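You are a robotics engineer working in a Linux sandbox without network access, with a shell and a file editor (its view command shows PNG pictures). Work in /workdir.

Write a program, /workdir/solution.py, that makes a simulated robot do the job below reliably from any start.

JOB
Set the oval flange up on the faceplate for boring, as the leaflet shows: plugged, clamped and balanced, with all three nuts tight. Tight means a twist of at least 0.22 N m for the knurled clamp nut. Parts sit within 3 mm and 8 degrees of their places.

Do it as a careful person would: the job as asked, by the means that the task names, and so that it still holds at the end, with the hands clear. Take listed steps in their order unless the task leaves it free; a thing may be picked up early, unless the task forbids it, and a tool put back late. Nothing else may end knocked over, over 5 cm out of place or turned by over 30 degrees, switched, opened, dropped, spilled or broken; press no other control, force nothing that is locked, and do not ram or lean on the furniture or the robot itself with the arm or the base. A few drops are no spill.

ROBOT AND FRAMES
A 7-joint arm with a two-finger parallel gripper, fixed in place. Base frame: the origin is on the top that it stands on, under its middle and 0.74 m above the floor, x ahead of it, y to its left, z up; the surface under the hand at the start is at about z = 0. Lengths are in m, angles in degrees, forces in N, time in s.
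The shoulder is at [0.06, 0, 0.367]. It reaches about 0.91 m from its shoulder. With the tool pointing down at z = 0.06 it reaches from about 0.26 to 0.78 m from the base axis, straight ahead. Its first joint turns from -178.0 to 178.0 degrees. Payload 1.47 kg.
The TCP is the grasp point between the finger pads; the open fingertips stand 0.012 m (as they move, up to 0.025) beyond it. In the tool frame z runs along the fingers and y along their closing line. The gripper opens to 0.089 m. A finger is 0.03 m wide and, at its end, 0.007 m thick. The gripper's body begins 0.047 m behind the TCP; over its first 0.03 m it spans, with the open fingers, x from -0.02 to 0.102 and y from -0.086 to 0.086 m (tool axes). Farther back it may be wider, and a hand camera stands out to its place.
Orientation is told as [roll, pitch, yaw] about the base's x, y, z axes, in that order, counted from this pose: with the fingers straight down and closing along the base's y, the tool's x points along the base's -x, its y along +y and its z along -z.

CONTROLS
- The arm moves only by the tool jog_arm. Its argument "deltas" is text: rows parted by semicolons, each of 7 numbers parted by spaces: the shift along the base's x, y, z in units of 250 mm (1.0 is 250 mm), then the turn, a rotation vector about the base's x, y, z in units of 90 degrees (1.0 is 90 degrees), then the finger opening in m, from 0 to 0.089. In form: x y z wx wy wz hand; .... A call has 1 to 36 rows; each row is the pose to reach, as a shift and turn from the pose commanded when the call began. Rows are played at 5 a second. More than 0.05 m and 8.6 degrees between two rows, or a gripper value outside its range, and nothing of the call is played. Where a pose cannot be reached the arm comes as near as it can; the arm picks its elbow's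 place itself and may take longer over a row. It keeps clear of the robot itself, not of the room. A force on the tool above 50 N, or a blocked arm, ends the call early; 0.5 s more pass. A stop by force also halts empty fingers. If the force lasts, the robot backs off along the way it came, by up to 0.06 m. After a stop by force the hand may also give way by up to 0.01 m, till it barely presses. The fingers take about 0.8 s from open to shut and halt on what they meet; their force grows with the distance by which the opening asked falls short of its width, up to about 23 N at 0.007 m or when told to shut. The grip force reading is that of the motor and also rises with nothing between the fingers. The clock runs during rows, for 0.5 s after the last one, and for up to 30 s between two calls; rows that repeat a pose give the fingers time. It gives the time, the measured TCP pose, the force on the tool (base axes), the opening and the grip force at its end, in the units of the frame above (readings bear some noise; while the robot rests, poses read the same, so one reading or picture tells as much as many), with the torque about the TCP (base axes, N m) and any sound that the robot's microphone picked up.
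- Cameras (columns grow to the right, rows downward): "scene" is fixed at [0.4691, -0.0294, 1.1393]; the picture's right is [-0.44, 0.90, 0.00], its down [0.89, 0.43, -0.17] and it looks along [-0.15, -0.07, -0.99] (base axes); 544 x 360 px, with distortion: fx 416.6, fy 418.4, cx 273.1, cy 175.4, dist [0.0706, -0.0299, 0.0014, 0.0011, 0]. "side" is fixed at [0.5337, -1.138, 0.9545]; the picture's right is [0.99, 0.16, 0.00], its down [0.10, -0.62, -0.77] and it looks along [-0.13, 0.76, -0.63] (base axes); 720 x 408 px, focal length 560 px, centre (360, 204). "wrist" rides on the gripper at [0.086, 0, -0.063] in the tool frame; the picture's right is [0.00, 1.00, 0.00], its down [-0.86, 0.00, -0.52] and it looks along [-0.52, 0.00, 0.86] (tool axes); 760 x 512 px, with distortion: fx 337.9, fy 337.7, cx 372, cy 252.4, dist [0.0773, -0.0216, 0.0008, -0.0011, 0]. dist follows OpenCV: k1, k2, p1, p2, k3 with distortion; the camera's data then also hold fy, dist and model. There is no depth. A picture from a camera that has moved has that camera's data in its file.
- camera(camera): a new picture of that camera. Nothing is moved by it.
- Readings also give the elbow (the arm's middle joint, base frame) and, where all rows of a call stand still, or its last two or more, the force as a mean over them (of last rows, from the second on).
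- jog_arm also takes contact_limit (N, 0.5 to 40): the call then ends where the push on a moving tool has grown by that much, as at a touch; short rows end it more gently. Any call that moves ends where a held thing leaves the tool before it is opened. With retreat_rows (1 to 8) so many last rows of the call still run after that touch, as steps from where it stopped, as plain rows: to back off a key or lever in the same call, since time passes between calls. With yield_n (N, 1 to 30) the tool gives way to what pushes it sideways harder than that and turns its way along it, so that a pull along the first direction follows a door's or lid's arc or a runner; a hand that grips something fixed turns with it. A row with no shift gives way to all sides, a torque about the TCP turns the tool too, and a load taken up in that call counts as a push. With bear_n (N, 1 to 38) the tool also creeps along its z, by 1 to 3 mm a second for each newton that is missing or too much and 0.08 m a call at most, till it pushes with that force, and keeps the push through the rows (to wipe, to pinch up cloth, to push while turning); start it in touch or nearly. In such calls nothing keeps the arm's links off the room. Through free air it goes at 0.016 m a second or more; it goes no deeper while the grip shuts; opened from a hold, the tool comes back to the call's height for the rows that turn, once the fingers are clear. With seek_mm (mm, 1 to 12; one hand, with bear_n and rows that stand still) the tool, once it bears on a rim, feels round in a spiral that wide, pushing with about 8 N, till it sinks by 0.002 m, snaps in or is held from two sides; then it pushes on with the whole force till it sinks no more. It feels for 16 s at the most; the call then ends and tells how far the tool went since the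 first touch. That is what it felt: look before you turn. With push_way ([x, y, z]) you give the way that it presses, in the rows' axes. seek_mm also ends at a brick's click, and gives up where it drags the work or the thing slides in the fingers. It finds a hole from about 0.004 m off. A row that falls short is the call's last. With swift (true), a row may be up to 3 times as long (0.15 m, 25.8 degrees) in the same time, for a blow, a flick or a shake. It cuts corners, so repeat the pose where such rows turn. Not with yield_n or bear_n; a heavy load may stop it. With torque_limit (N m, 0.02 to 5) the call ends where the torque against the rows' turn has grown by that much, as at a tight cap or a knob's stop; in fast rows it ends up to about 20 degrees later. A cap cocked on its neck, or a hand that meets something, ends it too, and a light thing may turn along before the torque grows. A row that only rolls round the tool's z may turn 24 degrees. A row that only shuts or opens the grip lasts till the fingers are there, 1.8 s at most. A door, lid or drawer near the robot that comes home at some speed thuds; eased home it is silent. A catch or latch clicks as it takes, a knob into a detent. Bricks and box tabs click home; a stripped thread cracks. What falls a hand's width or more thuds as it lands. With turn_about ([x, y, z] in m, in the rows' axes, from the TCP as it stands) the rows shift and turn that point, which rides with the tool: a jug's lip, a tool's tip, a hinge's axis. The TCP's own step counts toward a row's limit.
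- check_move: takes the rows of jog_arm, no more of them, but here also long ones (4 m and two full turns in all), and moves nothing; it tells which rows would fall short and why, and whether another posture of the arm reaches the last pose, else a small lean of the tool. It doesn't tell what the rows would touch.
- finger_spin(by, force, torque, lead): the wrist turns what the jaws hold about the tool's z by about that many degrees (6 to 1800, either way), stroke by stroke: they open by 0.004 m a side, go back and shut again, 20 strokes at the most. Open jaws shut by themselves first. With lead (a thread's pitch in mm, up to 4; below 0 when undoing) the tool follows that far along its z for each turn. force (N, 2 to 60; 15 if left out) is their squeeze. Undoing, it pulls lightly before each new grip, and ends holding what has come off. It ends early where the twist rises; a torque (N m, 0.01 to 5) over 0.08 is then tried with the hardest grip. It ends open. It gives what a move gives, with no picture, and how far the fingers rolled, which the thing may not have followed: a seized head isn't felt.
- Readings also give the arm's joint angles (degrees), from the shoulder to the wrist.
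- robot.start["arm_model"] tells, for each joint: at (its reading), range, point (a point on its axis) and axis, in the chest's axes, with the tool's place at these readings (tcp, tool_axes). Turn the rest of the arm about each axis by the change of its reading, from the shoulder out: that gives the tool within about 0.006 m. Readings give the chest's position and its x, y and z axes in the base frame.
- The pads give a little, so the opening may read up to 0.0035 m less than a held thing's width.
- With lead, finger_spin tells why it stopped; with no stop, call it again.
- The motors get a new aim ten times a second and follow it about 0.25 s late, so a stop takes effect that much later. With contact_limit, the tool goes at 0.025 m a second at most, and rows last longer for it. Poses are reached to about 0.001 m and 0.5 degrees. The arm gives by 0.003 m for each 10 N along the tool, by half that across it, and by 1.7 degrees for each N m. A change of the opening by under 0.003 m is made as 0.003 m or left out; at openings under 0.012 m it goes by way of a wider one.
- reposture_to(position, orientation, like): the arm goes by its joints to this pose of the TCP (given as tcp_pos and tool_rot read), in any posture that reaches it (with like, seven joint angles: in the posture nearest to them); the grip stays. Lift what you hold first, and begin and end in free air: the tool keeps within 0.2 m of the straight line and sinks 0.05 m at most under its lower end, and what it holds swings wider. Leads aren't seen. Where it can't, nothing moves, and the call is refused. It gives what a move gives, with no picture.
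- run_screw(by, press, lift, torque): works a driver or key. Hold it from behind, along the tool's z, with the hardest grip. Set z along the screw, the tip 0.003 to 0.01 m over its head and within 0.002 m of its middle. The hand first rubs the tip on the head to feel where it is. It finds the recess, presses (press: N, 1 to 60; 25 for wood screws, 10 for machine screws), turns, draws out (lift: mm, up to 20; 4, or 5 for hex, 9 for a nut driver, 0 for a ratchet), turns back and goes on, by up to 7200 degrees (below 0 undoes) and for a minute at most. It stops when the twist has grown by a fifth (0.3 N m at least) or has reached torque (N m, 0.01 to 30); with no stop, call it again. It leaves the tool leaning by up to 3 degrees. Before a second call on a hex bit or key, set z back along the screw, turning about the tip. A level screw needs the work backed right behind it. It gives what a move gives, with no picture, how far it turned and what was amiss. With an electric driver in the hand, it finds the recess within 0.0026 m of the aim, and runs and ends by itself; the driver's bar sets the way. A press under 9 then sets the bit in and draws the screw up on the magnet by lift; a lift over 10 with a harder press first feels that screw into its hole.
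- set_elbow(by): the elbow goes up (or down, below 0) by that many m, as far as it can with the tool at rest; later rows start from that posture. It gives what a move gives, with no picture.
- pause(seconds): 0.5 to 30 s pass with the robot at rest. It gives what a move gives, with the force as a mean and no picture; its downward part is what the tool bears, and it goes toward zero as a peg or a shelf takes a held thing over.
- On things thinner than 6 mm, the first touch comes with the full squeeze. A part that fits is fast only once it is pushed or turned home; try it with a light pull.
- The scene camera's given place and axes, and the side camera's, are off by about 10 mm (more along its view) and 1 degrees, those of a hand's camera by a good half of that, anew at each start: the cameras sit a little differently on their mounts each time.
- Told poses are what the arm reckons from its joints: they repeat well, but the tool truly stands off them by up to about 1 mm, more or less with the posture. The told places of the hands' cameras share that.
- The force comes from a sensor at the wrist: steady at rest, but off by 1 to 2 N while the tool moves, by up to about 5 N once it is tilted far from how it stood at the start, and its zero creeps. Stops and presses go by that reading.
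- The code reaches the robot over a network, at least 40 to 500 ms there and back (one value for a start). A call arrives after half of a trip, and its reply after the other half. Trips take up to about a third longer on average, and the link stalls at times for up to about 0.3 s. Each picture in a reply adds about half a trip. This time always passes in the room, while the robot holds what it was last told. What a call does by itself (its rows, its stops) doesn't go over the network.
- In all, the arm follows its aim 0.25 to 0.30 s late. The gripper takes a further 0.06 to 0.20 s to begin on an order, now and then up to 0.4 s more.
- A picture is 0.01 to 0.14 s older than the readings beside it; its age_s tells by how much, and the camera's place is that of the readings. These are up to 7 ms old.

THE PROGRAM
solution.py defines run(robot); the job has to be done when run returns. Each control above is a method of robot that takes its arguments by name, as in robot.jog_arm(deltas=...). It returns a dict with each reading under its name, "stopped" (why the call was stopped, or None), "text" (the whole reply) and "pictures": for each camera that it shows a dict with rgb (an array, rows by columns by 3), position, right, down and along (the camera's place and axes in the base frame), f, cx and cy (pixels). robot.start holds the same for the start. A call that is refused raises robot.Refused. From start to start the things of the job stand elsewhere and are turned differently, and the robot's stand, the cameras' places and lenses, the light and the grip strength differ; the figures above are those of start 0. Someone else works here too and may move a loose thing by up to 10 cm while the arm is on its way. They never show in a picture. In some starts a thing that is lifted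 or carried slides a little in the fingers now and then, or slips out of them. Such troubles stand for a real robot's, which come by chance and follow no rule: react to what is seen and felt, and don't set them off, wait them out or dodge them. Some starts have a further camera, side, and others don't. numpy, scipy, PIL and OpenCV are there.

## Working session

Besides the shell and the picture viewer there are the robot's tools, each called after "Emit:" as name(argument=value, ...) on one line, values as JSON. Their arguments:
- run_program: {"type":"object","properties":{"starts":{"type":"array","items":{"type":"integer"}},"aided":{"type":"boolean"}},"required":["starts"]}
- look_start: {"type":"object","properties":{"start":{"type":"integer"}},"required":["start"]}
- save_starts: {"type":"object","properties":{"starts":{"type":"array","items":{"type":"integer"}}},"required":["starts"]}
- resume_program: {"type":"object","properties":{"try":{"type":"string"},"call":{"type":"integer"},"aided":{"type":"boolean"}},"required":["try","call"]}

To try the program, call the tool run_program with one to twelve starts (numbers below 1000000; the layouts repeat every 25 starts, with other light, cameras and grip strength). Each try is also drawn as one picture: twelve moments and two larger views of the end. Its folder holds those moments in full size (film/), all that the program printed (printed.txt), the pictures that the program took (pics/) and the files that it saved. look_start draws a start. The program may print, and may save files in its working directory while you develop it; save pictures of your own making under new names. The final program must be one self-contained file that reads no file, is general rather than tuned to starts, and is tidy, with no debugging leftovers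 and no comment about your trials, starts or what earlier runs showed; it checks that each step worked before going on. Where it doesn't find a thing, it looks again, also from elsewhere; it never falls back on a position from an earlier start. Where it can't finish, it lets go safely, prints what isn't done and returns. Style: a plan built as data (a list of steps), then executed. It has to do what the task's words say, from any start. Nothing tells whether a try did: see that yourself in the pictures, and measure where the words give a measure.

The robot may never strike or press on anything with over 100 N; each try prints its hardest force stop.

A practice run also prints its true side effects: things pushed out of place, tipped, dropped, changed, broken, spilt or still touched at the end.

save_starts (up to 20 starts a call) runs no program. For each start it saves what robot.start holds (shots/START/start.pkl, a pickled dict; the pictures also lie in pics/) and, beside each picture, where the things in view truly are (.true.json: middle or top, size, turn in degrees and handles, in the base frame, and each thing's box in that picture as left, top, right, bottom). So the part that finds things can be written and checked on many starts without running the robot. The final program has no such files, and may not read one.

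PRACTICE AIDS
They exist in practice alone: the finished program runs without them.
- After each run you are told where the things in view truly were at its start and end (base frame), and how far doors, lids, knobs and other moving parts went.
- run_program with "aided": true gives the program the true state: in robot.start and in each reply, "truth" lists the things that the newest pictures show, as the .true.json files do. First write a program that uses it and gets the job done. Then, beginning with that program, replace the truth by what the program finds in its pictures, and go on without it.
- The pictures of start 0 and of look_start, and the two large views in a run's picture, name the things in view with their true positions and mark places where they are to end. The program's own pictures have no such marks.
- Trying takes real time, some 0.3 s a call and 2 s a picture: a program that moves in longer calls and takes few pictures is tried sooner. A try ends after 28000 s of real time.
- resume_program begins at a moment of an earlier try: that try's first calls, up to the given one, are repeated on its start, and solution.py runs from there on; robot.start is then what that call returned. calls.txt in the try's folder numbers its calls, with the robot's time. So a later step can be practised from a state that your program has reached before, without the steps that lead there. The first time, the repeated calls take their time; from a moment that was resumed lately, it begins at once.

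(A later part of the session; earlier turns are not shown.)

View /workdir/runs/035_start532/film.png

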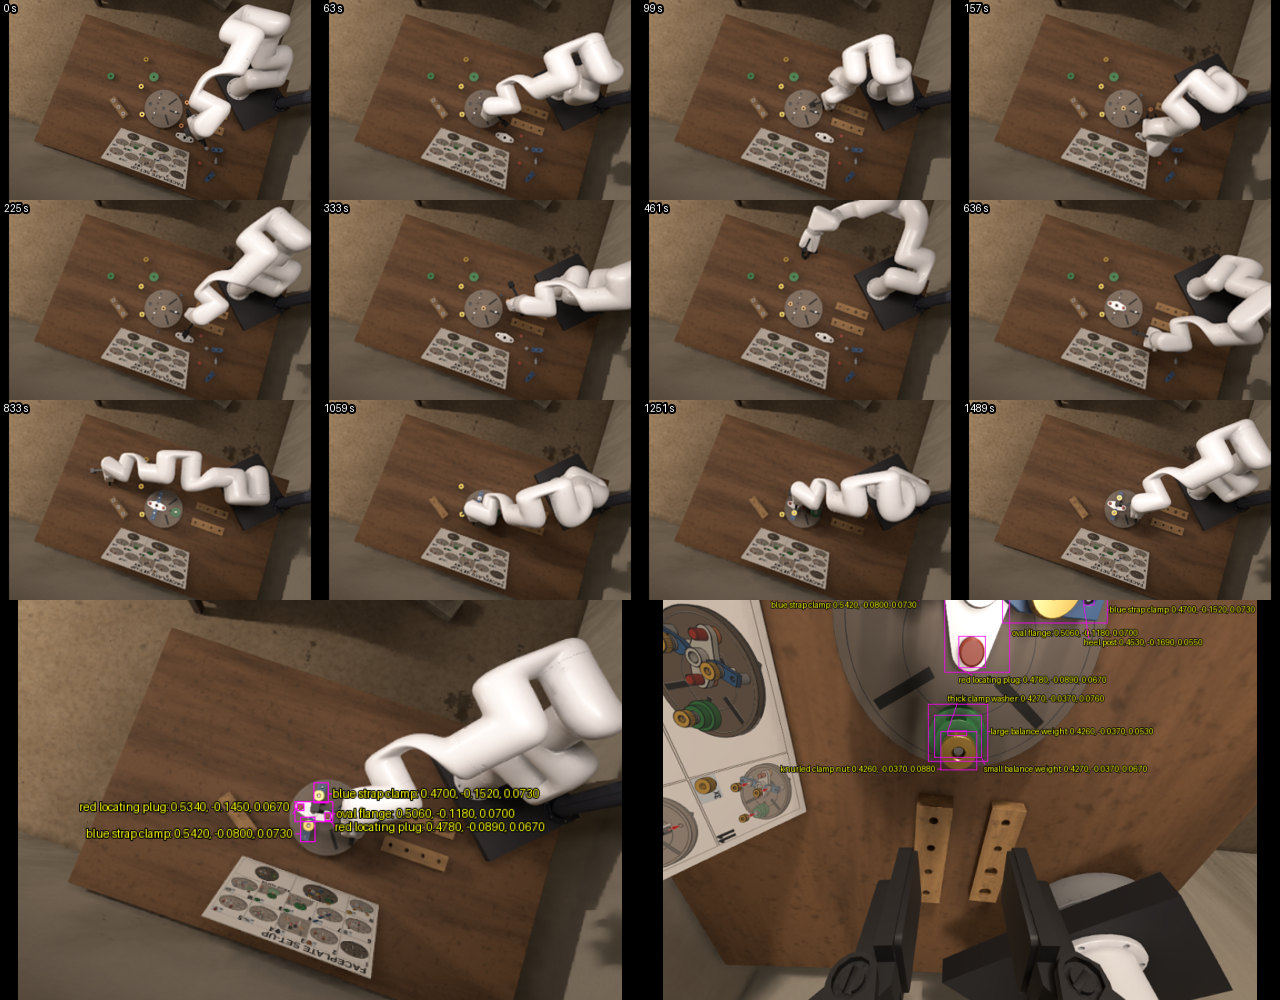

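```bash
cd /workdir/dev; cat build.sh; wc -l src/*.py; ls /workdir/runs | tail -12
```

```text
#!/bin/bash
cd /workdir/dev; cat src/*.py > sol.py
if [ -n "$1" ]; then cat sol.py "$@" > ../solution.py; else cp sol.py ../solution.py; fi
   305 src/a_shapes.py
   356 src/b_view.py
   193 src/b_xsearch.py
   138 src/c_hand.py
   337 src/c_room.py
   124 src/d_arm.py
   168 src/e_job.py
   498 src/f_job.py
  2119 total
032_start508
032_start509
033_start24
034_start24
035_start510
035_start511
035_start512
035_start513
035_start514
035_start515
035_start516
035_start532
```

```bash
cd /workdir/dev; cat src/e_job.py src/f_job.py
```

```text
# ---------------------------------------------------------------- the job

@dataclass(frozen=True)
class Step:
    """A part and its seat on the faceplate, in mm: where its foot goes, and how far it slides in."""
    what: str
    shape: Shape
    at: tuple
    slides: float
    yaw: float = 0


PLAN = [
    Step('centre bush', BUSH, (0, 0, -12), 12),
    Step('outer bush', BUSH, (80, 0, -12), 12),
    Step('first rest button', BUTTON, (40, 17, -12), 12),
    Step('second rest button', BUTTON, (40, -17, -12), 12),
    Step('flange', FLANGE, (40, 0, 10), 0),
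    Step('centre plug', PLUG, (0, 0, 0), 22),
    Step('outer plug', PLUG, (80, 0, 0), 22),
    Step('first heel post', POST, (40, 74, -12), 12),
    Step('second heel post', POST, (40, -74, -12), 12),
    Step('first strap', STRAP, (40, 51, 22), 27, yaw=-90),
    Step('second strap', STRAP, (40, -51, 22), 27, yaw=90),
    Step('large weight', LARGE_WEIGHT, (-72, 0, 0), 45),
    Step('small weight', SMALL_WEIGHT, (-72, 0, 14), 31),
    Step('first clamp washer', WASHER, (40, 44, 32), 17),
    Step('second clamp washer', WASHER, (40, -44, 32), 17),
    Step('weight washer', WASHER, (-72, 0, 28), 17),
    Step('first clamp nut', NUT, (40, 44, 37), 12),
    Step('second clamp nut', NUT, (40, -44, 37), 12),
    Step('weight nut', NUT, (-72, 0, 33), 12),
]


class Bench:
    """What is known to be where."""

    def __init__(self, plate, views):
        self.plate = plate
        sheet = find_leaflet(views, plate)
        self.furniture = [Thing(FACEPLATE, plate), Thing(STUD_SHAPES, plate), Thing(STAND, np.eye(4)),
                          sheet, Thing(PROP, sheet.T)]
        self.loose, self.missed, self.fitted = [], [], {}
        for view in views:
            view.screens += self.furniture
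        search = Search(views, plate[:3, 3], 0.62)
        racks = [rack for shape in (LOW_RACK, TALL_RACK, HOLDER) for rack in search.find(shape, UPRIGHT, 0)]
        racks = [rack for rack in distinct(racks) if rack.score > 0.35]
        self.furniture += racks + [Thing(PEGS, rack.T) for rack in racks if rack.shape is HOLDER]
        bare = search.plain_places('bench')
        self.bare = bare[(abs(apply(inverse(plate), bare)[:, :2]) < BENCH_SIZE / 2 - 0.11).all(1)]
        for view in views:
            view.screens += racks
        self.update(search)

    @property
    def fixed(self):
        return self.furniture + list(self.fitted.values())

    def room(self, without=None):
        return Room([thing for thing in self.fixed + self.loose if thing is not without], WALLS @ inverse(self.plate))

    def seat(self, step):
        return Seat(Thing(step.shape, self.plate @ pose(np.array(step.at) * MM, step.yaw)), step.slides * MM)

    def spare_seat(self, thing, stance):
        """A free spot to put a part down and take it anew, where the hand can lean as far as righting it takes."""
        room = self.room(thing)
        gaps = room.tree.query(self.bare + UP * 0.03)[0]
        costs = [max(0, 0.08 - gap) * 40 + abs(apart(at, SHOULDER) - 0.45) * 3 + apart(at, self.plate[:3, 3])
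                 for at, gap in zip(self.bare, gaps)]
        options = [(spot, azimuth(spot) + side) for spot in self.bare[np.argsort(costs)] for side in (75, -75)]

        def roomy(option):
            spot, top = option
            aims = [Aim(spot + 0.04 * UP, top + skew + turn, pitch).backed(back)
                    for skew in (-12, 12) for turn, pitch in ((0, 45), (180, -45)) for back in (0, APPROACH)]
            return room.passes(aims, 0.04, None, 4 * MM)

        spot, top = next(filter(roomy, options), options[0])
        return Seat(resting(thing.shape, stance, 0, spot, top), 0.04, on_bench=True)

    def stock(self, shape):
        """The loose parts of a kind to choose from; those that have strayed onto the faceplate must go first."""
        parts = [thing for thing in self.loose if thing.shape is shape]
        return [thing for thing in parts if apart(thing.middle, self.plate[:3, 3]) < FACEPLATE.radius
                and thing.middle[2] > FACE_HEIGHT - 0.01] or parts

    def wanted(self, shape):
        return sum(step.shape is shape and step not in self.fitted for step in PLAN)

    def lacking(self, score=LIKELY):
        """The kinds of part of which too few are known with that score."""
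        return [shape for shape in PARTS
                if sum(thing.shape is shape and thing.score > score for thing in self.loose) < self.wanted(shape)]

    def footings(self, shape, usual):
        """The ways a part may rest, as (stance, level, what it rests on); either the usual ones or the rest."""
        flat = (LOW_RACK, TALL_RACK, HOLDER, FACEPLATE) + (FLANGE, STRAP, LARGE_WEIGHT, SMALL_WEIGHT) * (not usual)
        tops = [(apply(thing.T, thing.shape.solids[0].corners)[:, 2].max(), thing)
                for thing in self.fixed if thing.shape in flat]
        if usual:
            pegs = [(PEG_SHOULDER, thing) for _, thing in tops if thing.shape is HOLDER and shape is WASHER]
            holes = [(top - shape.stem, thing) for top, thing in tops if thing.shape is not HOLDER and shape.stem]
            return [(UPRIGHT, level, thing) for level, thing in [(0, None)] + pegs + holes]
        stances = [UPRIGHT, LYING] + [UPTURNED] * (not shape.two_faced) + [LEANING] * (shape in (BUSH, BUTTON, PLUG))
        unseen_racks = [rack for rack in (LOW_RACK, TALL_RACK) if 0 < shape.stem < rack.height]
        return ([(stance, top, thing) for stance, (top, thing) in product(stances, [(0, None)] + tops)][1:]
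                + [(UPRIGHT, rack.height - shape.stem, None) for rack in unseen_racks])

    def doubts(self, thing):
        """How often the hand has come for such a thing at this very place in vain."""
        return sum(other.shape is thing.shape and np.linalg.norm(other.middle - thing.middle) < 8 * MM
                   for other in self.missed)

    def weighed(self, thing, views):
        """The thing, judged on what the known parts around it do not account for, and doubted for each miss there."""
        known = self.loose + [other for other in self.fitted.values() if other.shape is thing.shape]
        others = [other for other in known if apart(other.middle, thing.middle) < 0.1 and not other.ousts(thing)]
        score = judge(thing, [view.without(others) for view in views]).score
        return Thing(thing.shape, thing.T, score * 0.85 ** self.doubts(thing))

    def finds(self, search, shape, usual):
        """The parts of one kind that the search shows."""
        for stance, level, support in self.footings(shape, usual):
            if support is None:
                yield from search.find(shape, stance, level)
            elif search.reaches(support):
                yield from (thing for thing in search.part(support).find(shape, stance, level)
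                            if support.holds(np.r_[thing.middle[:2], support.middle[2]][None], 4 * MM)[0])

    def clashes(self, thing):
        """Whether the thing would lie inside something fixed or on its fitted twin, other than on its way to a seat."""
        seats = [self.seat(step).thing for step in PLAN if step.shape is thing.shape and step not in self.fitted]
        others = self.fixed if abs(thing.T[2, 2]) < 0.5 else self.fitted.values()
        return (all(apart(thing.middle, seat.middle) > 5 * MM for seat in seats)
                and any(thing.overlaps(other) or other.shape is thing.shape and apart(thing.middle, other.middle) < 0.02
                        for other in others))

    def keep(self, things):
        """Takes the likeliest of these things, as many as are wanted, for the loose parts."""
        things = distinct(thing for thing in things if thing.score > LIKELY and not self.clashes(thing))
        self.loose = [thing for shape in PARTS
                      for thing in [other for other in things if other.shape is shape][:self.wanted(shape)]]

    def update(self, search):
        """Checks the parts that these views should show, and looks for those that are lacking, in ever rarer ways."""
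        def add(things, least):
            things = [self.weighed(thing, search.views) for thing in things if thing.score > least]
            self.keep(self.loose + [thing for thing in things if thing.score > least])

        shown = [thing for thing in self.loose if search.covers(thing)]
        self.loose = [thing for thing in self.loose if thing not in shown]
        add([settle(search.snap([thing]), search.views) for thing in shown], LIKELY)
        usual = [thing for shape in self.lacking(SURE) for thing in self.finds(search, shape, True)]
        add(usual, LIKELY)
        for shape in self.lacking(SURE):
            others = [thing for thing in self.loose if thing.shape is not shape]
            rare = [thing for thing in self.finds(search, shape, False) if not any(map(thing.ousts, others))]
            add(rare, LIKELY if shape in self.lacking() else SURE)
            if shape in self.lacking(SURE):
                others += list(self.fitted.values()) + [thing for thing in self.loose if thing.score > SURE]
                room = Room(self.furniture + others, WALLS @ inverse(self.plate))
                doubtful = distinct(thing for thing in usual + rare if thing.shape is shape
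                                    and all(np.linalg.norm(thing.middle - other.middle) > 0.008 for other in others))
                add([thing for thing in map(search.propped, doubtful[:6])
                     if thing and room.gap(thing) < 4 * MM and not any(map(thing.overlaps, others))], SURE)


# Survey poses as (turn from the faceplate about the shoulder, reach, pitch); views of the faceplate as
# (twist, distance, pitch); and places around the faceplate to look at when a part is still missing.
SURVEY = ((75, 0.36, 5), (42, 0.5, 25), (5, 0.54, 25), (-32, 0.54, 25), (-35, 0.36, 0), (22, 0.36, 0))
GAZES = ((180, 0.27, 22), (60, 0.25, 0), (180, 0.2, -8), (300, 0.25, 0))
NOOKS = ((-0.42, 0.26), (-0.24, 0.26), (-0.38, 0.02), (-0.22, -0.16), (-0.08, 0.13), (0.04, -0.19), (0.28, -0.14),
         (0.16, 0.08), (0.34, 0.22))
HIGH = 0.34
TRIES = 16

# Twists in N m: what counts as tight, and what the fingers try for; and the lead of the studs in mm.
TIGHT, TWIST = 0.22, 0.35
LEAD = 1.5


class Job:
    """Carries out the steps of the plan."""

    def __init__(self, robot):
        self.robot = robot
        self.arm = Arm(robot)
        self.bench = None
        self.held = self.grasped = None
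        self.shunned, self.strokes, self.searched = [], [], []
        self.twists = {}

    # -------------------------------------------------------- moving and looking

    def sweep(self, goal):
        """Goes round the shoulder to a pose high above the bench."""
        ends = [(azimuth(aim.at), apart(aim.at, SHOULDER), aim.at[2], aim.yaw, aim.pitch)
                for aim in (self.arm.aim, goal)]
        way = np.linspace(*ends, int(abs(ends[1][0] - ends[0][0]) / 10) + 2)[1:]
        self.arm.follow([overhead(turn, reach, z, yaw, pitch) for turn, reach, z, yaw, pitch in way], 0.0)

    def travel(self, goal, opening=None, beyond=()):
        """Goes to a pose by a clear way, if the arm can follow that and the poses beyond; tells whether it went."""
        for _ in range(2):
            way = self.bench.room().route(self.arm.aim, goal, max(opening or 0, self.arm.width), self.held)
            if way and not self.arm.falls_short(way + list(beyond)):
                self.go(way, opening)
                return True
            if way is None or not self.arm.contorted:
                break
            self.straighten()
        return False

    def go(self, way, opening=None, **options):
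        arrived = self.arm.follow(way, opening, **options)
        self.mind_hold()
        if not arrived:
            raise Trouble('the arm stopped on its way')

    def mind_hold(self):
        if self.held and not self.arm.holds(self.held.shape):
            name, self.held = self.held.shape.name, None
            raise Trouble(f'the {name} has left the fingers', lost=self.arm.aim.at)

    def look(self):
        view = self.arm.look()
        view.screens += self.bench.fixed
        return view

    def look_at(self, place, sides):
        """Views of a place from that many sides."""
        views = []
        for aim in self.bench.room().vantages(place, sides):
            with suppress(Trouble):
                if self.travel(aim, 0.0):
                    views.append(self.look())
        return views

    def back_off(self):
        """Draws the hand out of whatever it is among."""
        aim = self.arm.aim
        if aim.at[2] < 0.17:
            self.arm.follow([aim.shifted(UP * 0.05) if self.held else aim.backed(0.06)], contact_limit=15)

    def straighten(self):
        """Gives the arm its plain posture, high above the bench."""
        for pitch in (0, 40):
            aim, turn = self.arm.aim, azimuth(self.bench.plate[:3, 3])
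            goal = overhead(turn, 0.42, HIGH, turn + 180, pitch)
            self.arm.follow(self.bench.room().route(aim, goal, self.arm.width, self.held) or [aim.backed(0.08)])
            if self.arm.aim.at[2] > HIGH - 0.05 and self.arm.straighten(goal):
                break
        self.mind_hold()

    # -------------------------------------------------------- surveying

    def spot_faceplate(self):
        """The faceplate's rough pose, from the first pictures or else from further ones."""
        best = (0, None)
        for picture in self.robot.start['pictures'].values():
            if best[0] < 0.7:
                best = max(best, spot_faceplate(View(picture)), key=lambda spot: spot[0])
        for turn in (-15, -55, 25):
            if best[0] < 0.7:
                self.sweep(overhead(turn, 0.4, HIGH, turn + 180, 10))
                views = (self.arm.look(), View(self.robot.camera(camera='scene')['pictures']['scene']))
                best = max(best, *map(spot_faceplate, views), key=lambda spot: spot[0])
        if best[0] < 0.55:
            raise GiveUp('the faceplate is nowhere to be seen')
        return best[1]

    def survey(self):
        """Calibrates the hand camera on the faceplate, and charts the bench."""
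        arm = self.arm
        arm.follow([Aim(np.r_[arm.aim.at[:2], max(HIGH, arm.aim.at[2])], arm.aim.yaw)], 0.0)
        arm.straighten(Aim(arm.aim.at, azimuth(arm.aim.at) + 180))
        rough, views, calibration = self.spot_faceplate(), [], None
        for skew in (0, 12, -12):
            way = azimuth(rough[:3, 3]) + skew
            aims = [overhead(way + turn, reach, HIGH, way + turn + 180, pitch) for turn, reach, pitch in SURVEY]
            for aim in aims + [gaze(rough[:3, 3], distance, way + twist, pitch) for twist, distance, pitch in GAZES]:
                self.sweep(aim)
                views.append(arm.look())
            calibration = calibrate(views, rough)
            if calibration:
                break
            self.sweep(aims[-1])
        else:
            raise GiveUp('the marks on the faceplate cannot be made out')
< truncated lines 293-347 >
...sp.opening, [grasp.hover, grasp.aim] + grasp.way_out):
                self.go([grasp.hover])
                return grasp
        self.shunned = []
        part = self.bench.stock(step.shape)[0]
        self.push(part)
        raise Trouble(f'the {step.shape.name} cannot be gripped as it lies', lost=part.middle)

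    def push(self, part):
        """Shifts a part that cannot be gripped with the shut fingers, so that it comes to rest in another way."""
        arm = self.arm
        for _ in range(4):
            stroke = plan_stroke(self.bench.room(part), part, self.strokes)
            if stroke is None:
                return
            start, end = stroke
            self.strokes.append(start)
            if self.travel(start.backed(APPROACH), 0.0, stroke):
                way = [start.backed(0.03)] + [start.backed(back) for back in np.linspace(0.008, 0, 5)]
                touched = not arm.follow(way, contact_limit=2.5)
                pressed = arm.aim.shifted(-1.2 * MM * UP * touched)
                if np.linalg.norm(arm.aim.at - start.at) < 6 * MM:
                    arm.follow([pressed, pressed.shifted(end.at - start.at)], contact_limit=16)
                return

    def recognise(self, thing):
        """The thing as a close view shows it; None if it is not there.

        If it was missed here before and then found again, the hand's shadow is taken to hide it.
        """
        view = self.look()
        view.screens += [other for other in self.bench.loose if other is not thing]
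        if thing.standing and not (thing.shape.two_faced or thing.shape.period):
            seen = either_way_up(thing, view)
        else:
            seen = settle(slide(thing, view, 0.005), [view])
        return seen if seen.score > LIKELY else thing if self.bench.doubts(thing) else None

    def miss(self, part, message):
        """Notes that the hand has come for a part in vain, and stirs the part if that is not the first time."""
        self.bench.missed.append(part)
        if self.bench.doubts(part) > 1:
            self.back_off()
            self.push(part)
        return Trouble(message, lost=part.middle)

    def fetch(self, step):
        arm, bench, shape = self.arm, self.bench, step.shape
        grasp = self.approach(step)
        part, seen = grasp.thing, self.recognise(grasp.thing)
        bench.loose.remove(part)
        if seen is None:
            self.shunned.pop()
            raise self.miss(part, f'the {shape.name} is not where it was')
        if seen.upright != part.upright or apart(seen.middle, part.middle) > 4 * MM:
            bench.loose.append(seen)
            self.shunned.pop()
            raise Trouble(f'the {shape.name} does not lie as it seemed to')
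        axis = 0 if seen.standing or shape.period else 2
        turn = wrap(heading(seen.T[:3, axis]) - heading(part.T[:3, axis])) * bool(shape.period or axis)
        move = pose(seen.middle * (1, 1, 0), turn) @ pose(part.middle * (-1, -1, 0))
        aim, *way = (Aim.of(move @ aim.T, aim.yaw) for aim in [grasp.aim] + grasp.way_out)
        arm.follow([aim.backed(0.035), aim], contact_limit=5)
        if np.linalg.norm(arm.aim.at - aim.at) < 2.5 * MM:
            arm.grip(0.0)
        if not arm.holds(shape) or arm.opening > 0:
            arm.grip(grasp.opening)
            raise self.miss(seen, f'the fingers missed the {shape.name}')
        self.held = self.grasped = in_hand(Thing(shape, move @ part.T), arm.aim)
        self.shunned, self.strokes = [], []
        if bench.seat(step).threads(seen):
            if step not in self.twists:
                return
            self.unscrew(step)
        self.go(way, step=0.02)

    # -------------------------------------------------------- putting it in place

    def measure_hold(self, view):
        """Sees how the part sits in the fingers: as it was grasped, slid down, tilted, or pushed any way.

        One view tells little of distance and tilt, so a simpler account stands unless another is clearly better.
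        """
        aim, thing = self.arm.aim, carried(self.grasped, self.arm.aim)
        level = pose(thing.band_middle, aim.yaw)
        ahead, aside = level[:3, :2].T
        tilted = [Thing(thing.shape, level @ pose(pitch=tilt) @ inverse(level) @ thing.T) for tilt in range(-40, 41, 8)]
        best = refine(thing, [view], (0.7, 0.8, 1.5, 0.3, 1, 1.5), level)
        accounts = (([thing], UP, 0.006, 0.2, 1, 0.02, 0), ([thing], UP, 0.014, 0.2, 1, 0.1, 0),
                    (tilted, UP, 0.006, 0.3, 3, 0.13, 0.7), (tilted, ahead, 0.006, 1, 3, 0.13, 0.7))
        for guesses, axis, reach, shift, tilt, doubt, least in accounts:
            guesses = best_first(slide(guess, view, reach, np.array([axis, aside * MM / reach])) for guess in guesses)
            fits = [refine(guess, [view], (shift, 0.8, 1.5, 0.3, tilt, 1.5), level) for guess in guesses[:3]]
            other = max(fits, key=score_of)
            best = other if other.score > max(best.score + doubt, least) else best
        if best.score > 0.35:
            self.held = in_hand(best, aim)

    def line_up(self, seat):
        """Brings the held part over the seat.

        Gives the tool's pose with the part seated and how far above that it lets go; None if the hold does not suit.
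        """
        arm, room, shunned, looks = self.arm, self.bench.room(), [], 0
        for _ in range(8):
            _, aim, drop = placing(room, seat, self.held, arm.aim.yaw, shunned)
            if aim is None:
                break
            if not self.travel(aim.shifted(seat.hover), beyond=[aim, aim.backed(0.06)]):
                shunned.append(aim)
                continue
            view, looks = self.look(), looks + 1
            if looks < 4:
                self.measure_hold(view)
            better = min(seat.poses(self.held), key=aim.turn_from, default=None)
            if better and better.turn_from(aim) < 3 and np.linalg.norm(better.at - aim.at) < 3 * MM:
                view.screens.append(carried(self.held, arm.aim))
                plate, count = locate_faceplate(view, self.bench.plate)
                shift = apply(plate @ inverse(self.bench.plate), seat.thing.middle) - seat.thing.middle
                trusted = count > 70 and np.linalg.norm(shift) < 2.5 * MM and not seat.on_bench
                return better.shifted(shift * (1, 1, 0) * trusted), drop
        return None

    def lower(self, aim, drop, force):
        """Lowers the held part until it is down or pushes with that force; tells how far above its seat it is."""
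        arm = self.arm
        above = aim.shifted(UP * (arm.aim.at[2] - aim.at[2]))
        arm.follow([above, aim.shifted(UP * (drop or -2 * MM))], contact_limit=force)
        self.mind_hold()
        return arm.aim.at[2] - aim.at[2]

    def feel_in(self, aim):
        """Feels for the hole with a light push, and eases off; tells how far above its seat the part is."""
        arm = self.arm
        arm.jog([arm.aim] * 4, bear_n=5, seek_mm=3, push_way=[0, 0, -1])
        arm.jog([arm.aim] * 4, yield_n=2)
        self.mind_hold()
        return arm.aim.at[2] - aim.at[2]

    def let_go(self):
        shape, self.held = self.held.shape, None
        self.arm.grip(shape.width + RELEASE)
        self.arm.follow([self.arm.aim.backed(0.06)], contact_limit=15)

    def put_down(self):
        """Puts the held part on a free spot of the bench, upright if the hold allows, and sees how it rests."""
        for stance in (UPRIGHT, LYING, TOPPLING, UPTURNED):
            seat = self.bench.spare_seat(carried(self.held, self.arm.aim), stance)
            spot, lined_up = seat.thing.middle * (1, 1, 0), self.line_up(seat)
            if lined_up:
                break
        else:
            lined_up = Aim(spot, azimuth(spot) + 180), 0
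            if not self.travel(lined_up[0].shifted(UP * 0.1)):
                raise Trouble('the part cannot be put down')
        self.lower(*lined_up, 4)
        self.let_go()
        self.search(spot)

    def is_over(self, seat):
        """Whether the held part is still seen level and in line with its seat."""
        self.measure_hold(self.look())
        thing = carried(self.held, self.arm.aim)
        return thing.standing and apart(thing.middle, seat.thing.middle) < 3.5 * MM

    def insert(self, seat):
        """Puts the held part on its seat, or a nut on the tip of its stud; tells whether the hold suited that."""
        lined_up = self.line_up(seat)
        if lined_up is None:
            return False
        (aim, drop), shape = lined_up, seat.thing.shape
        entered = seat.slides - 0.5 * MM if shape is NUT else max(seat.slides - 5 * MM, 3 * MM)
        left = self.lower(aim, drop, 6)
        if left > (entered if shape is NUT else drop + 2 * MM):
            left = self.lower(aim, drop, 14)
        if left > entered and seat.slides:
            left = self.feel_in(aim)
        if left > entered or left > drop + 2 * MM and not self.is_over(seat):
            raise Trouble(f'the {shape.name} does not go in')
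        return True

    def screw_down(self, step):
        """Turns the nut until it goes no further, and notes the twist that was felt."""
        arm, twist = self.arm, 0
        lowest = self.bench.seat(step).thing.middle[2] + 0.022
        self.twists.pop(step, None)
        for _ in range(7):
            why = arm.spin(by=1800, lead=LEAD, torque=TWIST)
            if 'nothing' in why:
                return
            arm.follow([arm.aim.shifted(UP * max(0, lowest - arm.aim.at[2]))])
            slip = re.search(r'at about ([\d.]+) N m', why)
            if slip or 'rose to the torque' in why:
                twist = float(slip[1]) if slip else TWIST
                break
        self.twists[step] = twist
        self.nip_up(min(round((TWIST - twist) / 0.02), 7))

    def nip_up(self, count):
        """Gives a nut on which the fingers slip early that many slow strokes more, each of which gains a little."""
        arm = self.arm
        stroke = [Aim(arm.aim.at, azimuth(arm.aim.at) + twist) for twist in np.linspace(260, 100, 108)]
        for _ in range(count):
            arm.follow(stroke[:1], NUT.width + 0.01, contact_limit=10)
            arm.grip(0.0)
            arm.follow(stroke)
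            arm.grip(NUT.width + 0.01)

    def unscrew(self, step):
        """Takes off a nut that would go no further although it is not down."""
        del self.twists[step]
        for _ in range(6):
            self.arm.spin(by=-1800, lead=-LEAD, torque=TWIST)
            if self.arm.holds(NUT):
                return self.arm.grip(0.0)
        self.let_go()
        raise Trouble('the nut does not come off', lost=self.arm.aim.at)

    def fit(self, step):
        """Puts the held part in its place; tells whether it has been let go there."""
        seat = self.bench.seat(step)
        if not seat.threads(carried(self.held, self.arm.aim)) and not self.insert(seat):
            self.put_down()
            return False
        if step.shape is NUT:
            self.screw_down(step)
        self.let_go()
        return True

    def check(self, step):
        """Enters the step as done if its part is seen on the seat, a nut turned home; else looks for the part."""
        thing = self.bench.seat(step).thing

        def sits(seen, least):
            off = np.linalg.norm(seen.landmarks - thing.landmarks, axis=1).max()
            return seen.score > least and off < 2.5 * MM and (step.shape is not NUT or step in self.twists)

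        views = [self.look()]
        seen = inspect(thing, views)
        if not sits(seen, SURE):
            views = self.look_at(thing.middle, 3) or views
            seen = inspect(thing, views)
        if sits(seen, LIKELY):
            self.bench.fitted[step] = thing
        elif seen.score > SURE:
            self.bench.keep([other for other in self.bench.loose if not other.ousts(seen)] + [seen])
        else:
            self.bench.update(Search(views, thing.middle, 0.2))
        return step in self.bench.fitted

    # -------------------------------------------------------- steps

    def recover(self, step, trouble):
        """Gets clear after a trouble, and looks for the part if it is lost."""
        self.back_off()
        self.mind_hold()
        if trouble.lost is None:
            self.straighten()
        elif apart(trouble.lost, self.bench.seat(step).thing.middle) < 0.04:
            self.check(step)
        else:
            self.search(trouble.lost)
        for turn in range(0, 360, 90):
            if trouble.lost is not None and step.shape in self.bench.lacking(SURE):
                self.search(trouble.lost + 0.16 * towards(azimuth(trouble.lost) + turn), 2)

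    def find(self, shape):
        """Makes sure that a loose part of that kind is known."""
        self.study([shape])
        for sides in (2, 3, 0):
            if any(thing.shape is shape for thing in self.bench.loose):
                return
            self.comb(sides)
        raise GiveUp(f'a {shape.name} is nowhere to be seen')

    def do(self, step):
        """Fetches the step's part, fits it and checks it, and tries again where that fails."""
        trouble = None
        for _ in range(TRIES):
            try:
                if trouble:
                    self.recover(step, trouble)
                    trouble = None
                if self.held is None and step not in self.bench.fitted:
                    self.find(step.shape)
                    self.fetch(step)
                if self.held and self.fit(step) and not self.check(step):
                    raise Trouble(f'the {step.shape.name} does not sit right', lost=self.bench.seat(step).thing.middle)
            except Trouble as new:
                print(f'{step.what}: {new}')
                trouble = new
            if step in self.bench.fitted:
                return
        raise GiveUp(f'the {step.what} cannot be fitted')

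    def finish(self):
        """Puts down whatever is in the hand, and takes the hand clear."""
        if self.held:
            with suppress(Trouble):
                self.back_off()
                self.put_down()
        if self.held:
            self.arm.follow([self.arm.aim.shifted(-UP * self.arm.aim.at[2])], contact_limit=4)
            self.let_go()
        aim = self.arm.aim
        self.arm.follow([Aim(np.r_[aim.at[:2], max(aim.at[2], 0.25)], aim.yaw, aim.pitch)])


def run(robot):
    job = Job(robot)
    try:
        job.survey()
        for step in PLAN:
            job.do(step)
    except (GiveUp, robot.Refused) as reason:
        print(f'Stopped: {reason}')
    job.finish()
    undone = [step.what for step in PLAN if not job.bench or step not in job.bench.fitted]
    undone += [f'the tightness of the {step.what}' for step in PLAN if job.twists.get(step, TIGHT) < TIGHT]
    print('Not done: ' + ', '.join(undone) if undone else 'The flange is set up, and all three nuts are tight.')
```

```bash
cd /workdir/dev; sed -n 118,185p src/f_job.py; cat src/b_xsearch.py
```

```text
                views.append(arm.look())
            calibration = calibrate(views, rough)
            if calibration:
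                break
            self.sweep(aims[-1])
        else:
            raise GiveUp('the marks on the faceplate cannot be made out')
        arm.trim, plate = calibration
        ring = apply(plate, at_height(circle(0.07), MM))
        for view in views:
            view.T = view.told @ arm.trim
        greys = [view.sample(view.chroma, view.project(ring))[view.sees(ring)] for view in views]
        arm.neutral = np.median(np.vstack(greys), 0)
        for view in views:
            view.neutral = arm.neutral
        self.bench = Bench(plate, views)
        self.comb(2)

    def comb(self, sides):
        """Looks into all corners of the bench, as long as a part is lacking."""
        nooks = apply(self.bench.plate, at_height(np.array(NOOKS), -FACE_HEIGHT))
        for nook in sorted(nooks, key=azimuth, reverse=True):
            lacking = self.bench.lacking()
            if lacking:
                self.search(nook, sides)
                self.study(lacking)

    def search(self, place, sides=3):
        views = self.look_at(place * (1, 1, 0), sides)
        if views:
            self.searched.append(place)
            self.bench.update(Search(views, place, 0.2))

    def study(self, shapes):
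        """Takes a closer look at the parts of these kinds that are fallen or in doubt, once at each place."""
        for thing in self.bench.loose[:]:
            doubtful = thing.shape in shapes and (thing.score < SURE or not thing.upright)
            if doubtful and thing in self.bench.loose and all(apart(thing.middle, at) > 0.03 for at in self.searched):
                self.search(thing.middle)

    # -------------------------------------------------------- taking a part

    def choose(self, step):
        """The best grasp of a part for this step; if none suits its seat, one from which it can be put down better."""
        bench, best, limit = self.bench, None, np.inf
        for extra, part, stance in handlings(bench.stock(step.shape)):
            if limit < extra + 2:
                break
            seat = bench.seat(step) if stance is None else bench.spare_seat(part, stance)
            grasp = plan_grasp(bench.room(part), part, seat, min(limit - extra, 36), self.shunned)
            if grasp:
                best, limit = grasp, grasp.cost + extra - 2
        return best

    def approach(self, step):
        """Brings the open hand over a part for this step, by a way that the arm can follow."""
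        for _ in range(12):
            grasp = self.choose(step)
            if grasp is None:
                break
            self.shunned.append(grasp.aim)
            if self.travel(grasp.aim.backed(APPROACH), grasp.opening, [grasp.hover, grasp.aim] + grasp.way_out):
                self.go([grasp.hover])
                return grasp
        self.shunned = []
        part = self.bench.stock(step.shape)[0]
        self.push(part)
        raise Trouble(f'the {step.shape.name} cannot be gripped as it lies', lost=part.middle)
# ---------------------------------------------------------------- finding things

# The ways a part can rest, as the tilt of its axis; a leaning one lies on its head and the tip of its stem.
# An upturned part that is let go TOPPLING falls on its side.
UPRIGHT, LEANING, LYING, TOPPLING, UPTURNED = 0, 72, 90, 108, 180
SURE, LIKELY = 0.62, 0.45


def resting(shape, stance, level, at=(0, 0), yaw=0.0):
    """The thing as it rests on that level, with its heart over `at`; a long part lies on its side."""
    T = pose(yaw=yaw, pitch=stance) @ pose(yaw=90 * bool(shape.period))
    T[:2, 3] = np.array(at[:2]) - apply(T, shape.heart)[:2]
    T[2, 3] = level - apply(T, shape.corners)[:, 2].min()
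    return Thing(shape, T)


def colour_match(thing, view):
    """How far the thing's main body shows its colour."""
    body = thing.shape.solids[0]
    corners = apply(thing.T, body.corners)
    rim = corners[cv2.convexHull(view.project(corners).astype(np.float32), returnPoints=False)[:, 0]]
    points = corners.mean(0) + 0.72 * (np.vstack([rim, (rim + np.roll(rim, 1, 0)) / 2]) - corners.mean(0))
    points = points[view.sees(points)]
    return float(view.likeness(body.colour, view.project(points)).mean()) if len(points) else 0.0


def judge(thing, views):
    """The thing with its score by outline and colour; the worst third of the views is left out."""
    scores = [match(thing, view) * min(1, 0.3 + 2 * colour_match(thing, view))
              for view in views if view.sees(thing.landmarks).mean() > 0.45]
    scores = sorted(scores, reverse=True)[:len(scores) - len(scores) // 3]
    return Thing(thing.shape, thing.T, float(np.mean(scores)) if scores else 0.0)


def settle(thing, views):
    """Fits a thing that rests on something level to the views that show it, and judges it."""
    views = [view for view in views if view.sees(thing.landmarks).mean() > 0.45]
    if not views:
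        return Thing(thing.shape, thing.T)
    if not thing.standing:
        nearest = min(views, key=lambda view: np.linalg.norm(view.eye - thing.middle))
        guesses = [thing] + [slide(thing.turned(turn), nearest, 3 * MM) for turn in (-10, -5, 5, 10)]
        thing = max(guesses, key=lambda guess: sum(match(guess, view) for view in views))
    lean = 0.01 if abs(thing.T[2, 2]) > 0.9999 else 2
    play = (3, 3, 0.5, lean, lean, 6 if thing.shape.period or not thing.standing else 0.01)
    return judge(refine(thing, views, play), views)


def either_way_up(thing, view):
    """A round part that stands, with the end up that the view shows.

    An upturned part shows nearly all the edges of an upright one, but not the reverse.
    """
    guesses = (resting(thing.shape, stance, thing.skin[:, 2].min(), thing.middle) for stance in (UPRIGHT, UPTURNED))
    upright, upturned = (settle(slide(guess, view, 0.007), [view]) for guess in guesses)
    return upturned if upturned.score > max(upright.score - 0.12, LIKELY) else upright


def inspect(thing, views):
    """The thing as the views show it, which is just about there, or else askew if they agree better on that."""
    near = judge(refine(thing, views, (1.5, 1.5, 1.5, 1, 1, 2 if thing.shape.period else 0.01)), views)
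    if len(views) < 2:
        return near
    play = (5, 5, 8, 6, 6, 8 if thing.shape.period else 0.01)
    askew = judge(refine(thing, views, play, reaches=(12, 8, 5, 3, 2, 1.3)), views)
    return askew if askew.score > near.score + 0.08 else near


class Search:
    """Looks for things in some views, within `reach` of a place."""

    def __init__(self, views, near, reach):
        self.views, self.near, self.reach = views, near, reach
        self.cell = float(np.clip(reach / 60, 1.5 * MM, 3 * MM))
        half = 3 * round(reach / self.cell / 3)
        span = np.arange(-half, half) * self.cell
        self.xs, self.ys = near[0] + span, near[1] + span
        self.layers, self.parts = {}, {}

    def reaches(self, thing):
        return apart(thing.middle, self.near) < 1.4 * self.reach + thing.shape.radius

    def covers(self, thing):
        """Whether the search is aimed at the thing, or has it within reach with some view that shows most of it."""
        return (apart(thing.middle, self.near) < 0.01
                or self.reaches(thing) and any(view.sees(thing.landmarks).mean() > 0.8 for view in self.views))

    def part(self, support):
        """The search on and around one thing."""
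        if support not in self.parts:
            self.parts[support] = Search(self.views, support.middle, support.shape.radius + 0.02)
        return self.parts[support]

    def colours(self, colour, z):
        """A map of that colour at that height, as a mean over the views, and how many views show each cell."""
        z = round(z / 0.005) * 0.005
        if z not in self.layers:
            grid = level_grid(self.xs[1::3], self.ys[1::3], z)
            self.layers[z] = [(np.float32(view.project(grid)), view.sees(grid.reshape(-1, 3)).reshape(len(grid), -1))
                              for view in self.views]
        total, count = np.zeros((2, len(self.ys), len(self.xs)), np.float32)
        for view, (uv, seen) in zip(self.views, self.layers[z]):
            seen = cv2.resize(np.float32(seen), total.shape) > 0.7
            total += view.likeness(colour, cv2.resize(uv, total.shape)) * seen
            count += seen
        return total / np.maximum(count, 1), count

    def plain_places(self, colour):
        """Places on the bench top that have nothing but that colour around them."""
        plain = cv2.blur(self.colours(colour, 0)[0], (int(0.1 / self.cell),) * 2)[::6, ::6]
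        rows, columns = np.nonzero(plain > 0.8 * plain.max())
        return at_height(np.c_[self.xs[6 * columns], self.ys[6 * rows]], 0)

    def guesses(self, shape, stance, level):
        """The places where a patch of the thing's colour and size stands out, each with its likely turns."""
        colour = shape.solids[0].colour
        heights = apply(resting(shape, stance, level).T, shape.solids[0].corners)[:, 2]
        fallen = stance in (LEANING, LYING)
        flat, count = self.colours(colour, heights.mean() if fallen else heights.max() - 2 * MM)
        half = int((shape.bulk + 0.012) / self.cell)
        period = 360 if fallen else shape.period
        yaws = np.arange(0, min(period, 180) or 1, np.clip(0.3 / shape.bulk, 3, 15))
        responses = []
        for yaw in yaws:
            patch = np.zeros((2 * half + 1,) * 2, np.uint8)
            for solid in shape.solids:
                corners = apply(resting(shape, stance, level, yaw=yaw).T, solid.corners)[:, :2] / self.cell + half
                if solid.colour == colour:
                    cv2.fillConvexPoly(patch, cv2.convexHull((16 * corners).astype(np.int32)), 1, shift=4)
            gap = cv2.distanceTransform(1 - patch, cv2.DIST_L2, 3) * self.cell
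            border = (gap > 3 * MM) & (gap < 10 * MM)
            responses.append(cv2.filter2D(flat, -1, patch / patch.sum() - 0.7 * border / border.sum()))
        best = np.max(responses, axis=0)
        size = int(max(0.018, shape.radius) / self.cell)
        peaks = (best == maximum_filter(best, size)) & (best > 0.1) & (maximum_filter(count, size) > 0)
        for row, column in sorted(np.argwhere(peaks).tolist(), key=lambda cell: -best[tuple(cell)])[:12]:
            yaw = yaws[np.argmax([response[row, column] for response in responses])]
            turns = np.arange(0, 360, 15) if fallen else np.arange(0, period or 1, 180)
            yield [resting(shape, stance, level, (self.xs[column], self.ys[row]), yaw + turn) for turn in turns]

    def snap(self, guesses):
        """The best of some guesses at one place, drawn onto the edges of the nearest views."""
        marks, middle = guesses[0].landmarks, guesses[0].middle
        shares = {view: view.sees(marks).mean() for view in self.views}
        views = sorted((view for view in self.views if shares[view] > 0.45),
                       key=lambda view: np.linalg.norm(view.eye - middle) * (2 - shares[view]))
        slid = [slide(guess, view, 0.007) for guess in guesses for view in views[:1 if len(guesses) > 2 else 2]]
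        return max((judge(thing, views[:4]) for thing in best_first(slid)[:4]), key=score_of, default=guesses[0])

    def find(self, shape, stance, level):
        """Things of that shape that rest so; some may be wrong, as their scores tell."""
        snapped = map(self.snap, self.guesses(shape, stance, level))
        return [settle(thing, self.views) for thing in snapped if thing.score > 0.2]

    def propped(self, thing):
        """The thing with one side resting on something, if it fits much better so; else None."""
        guesses = [thing]
        for yaw, tilt in product(range(0, 360, 45), (20, 45)):
            pivot = pose(thing.middle + UP * thing.shape.radius * tilt / 80, yaw, tilt)
            guesses.append(Thing(thing.shape, pivot @ inverse(pose(thing.middle, yaw)) @ thing.T))
        guess = self.snap(guesses)
        views = [view for view in self.views if view.sees(guess.landmarks).mean() > 0.45]
        if len(views) < 2:
            return None
        seen = judge(refine(guess, views, (4, 4, 4, 8, 8, 8), reaches=(8, 5, 3, 2, 1.3)), views)
        return seen if seen.score > max(thing.score + 0.1, SURE) else None


def score_of(thing):
    return thing.score


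def best_first(things):
    return sorted(things, key=score_of, reverse=True)


def distinct(things):
    """The things, best first, without those that would lie inside a better one."""
    kept = []
    for thing in best_first(things):
        if not any(map(thing.ousts, kept)):
            kept.append(thing)
    return kept


def find_leaflet(views, plate):
    """The leaflet, which leans behind the faceplate."""
    guesses = [slide(Thing(SHEET, plate @ pose((x, 0.195, -FACE_HEIGHT), yaw)), view, 0.03, plate[:3, :2].T)
               for x in (-0.055, 0, 0.055) for yaw in (-2, 0, 2) for view in views]
    return max((refine(guess, views, (8, 8, 0.5, 0.2, 0.1, 2), plate, (8, 4, 2)) for guess in best_first(guesses)[:4]),
               key=score_of)
```

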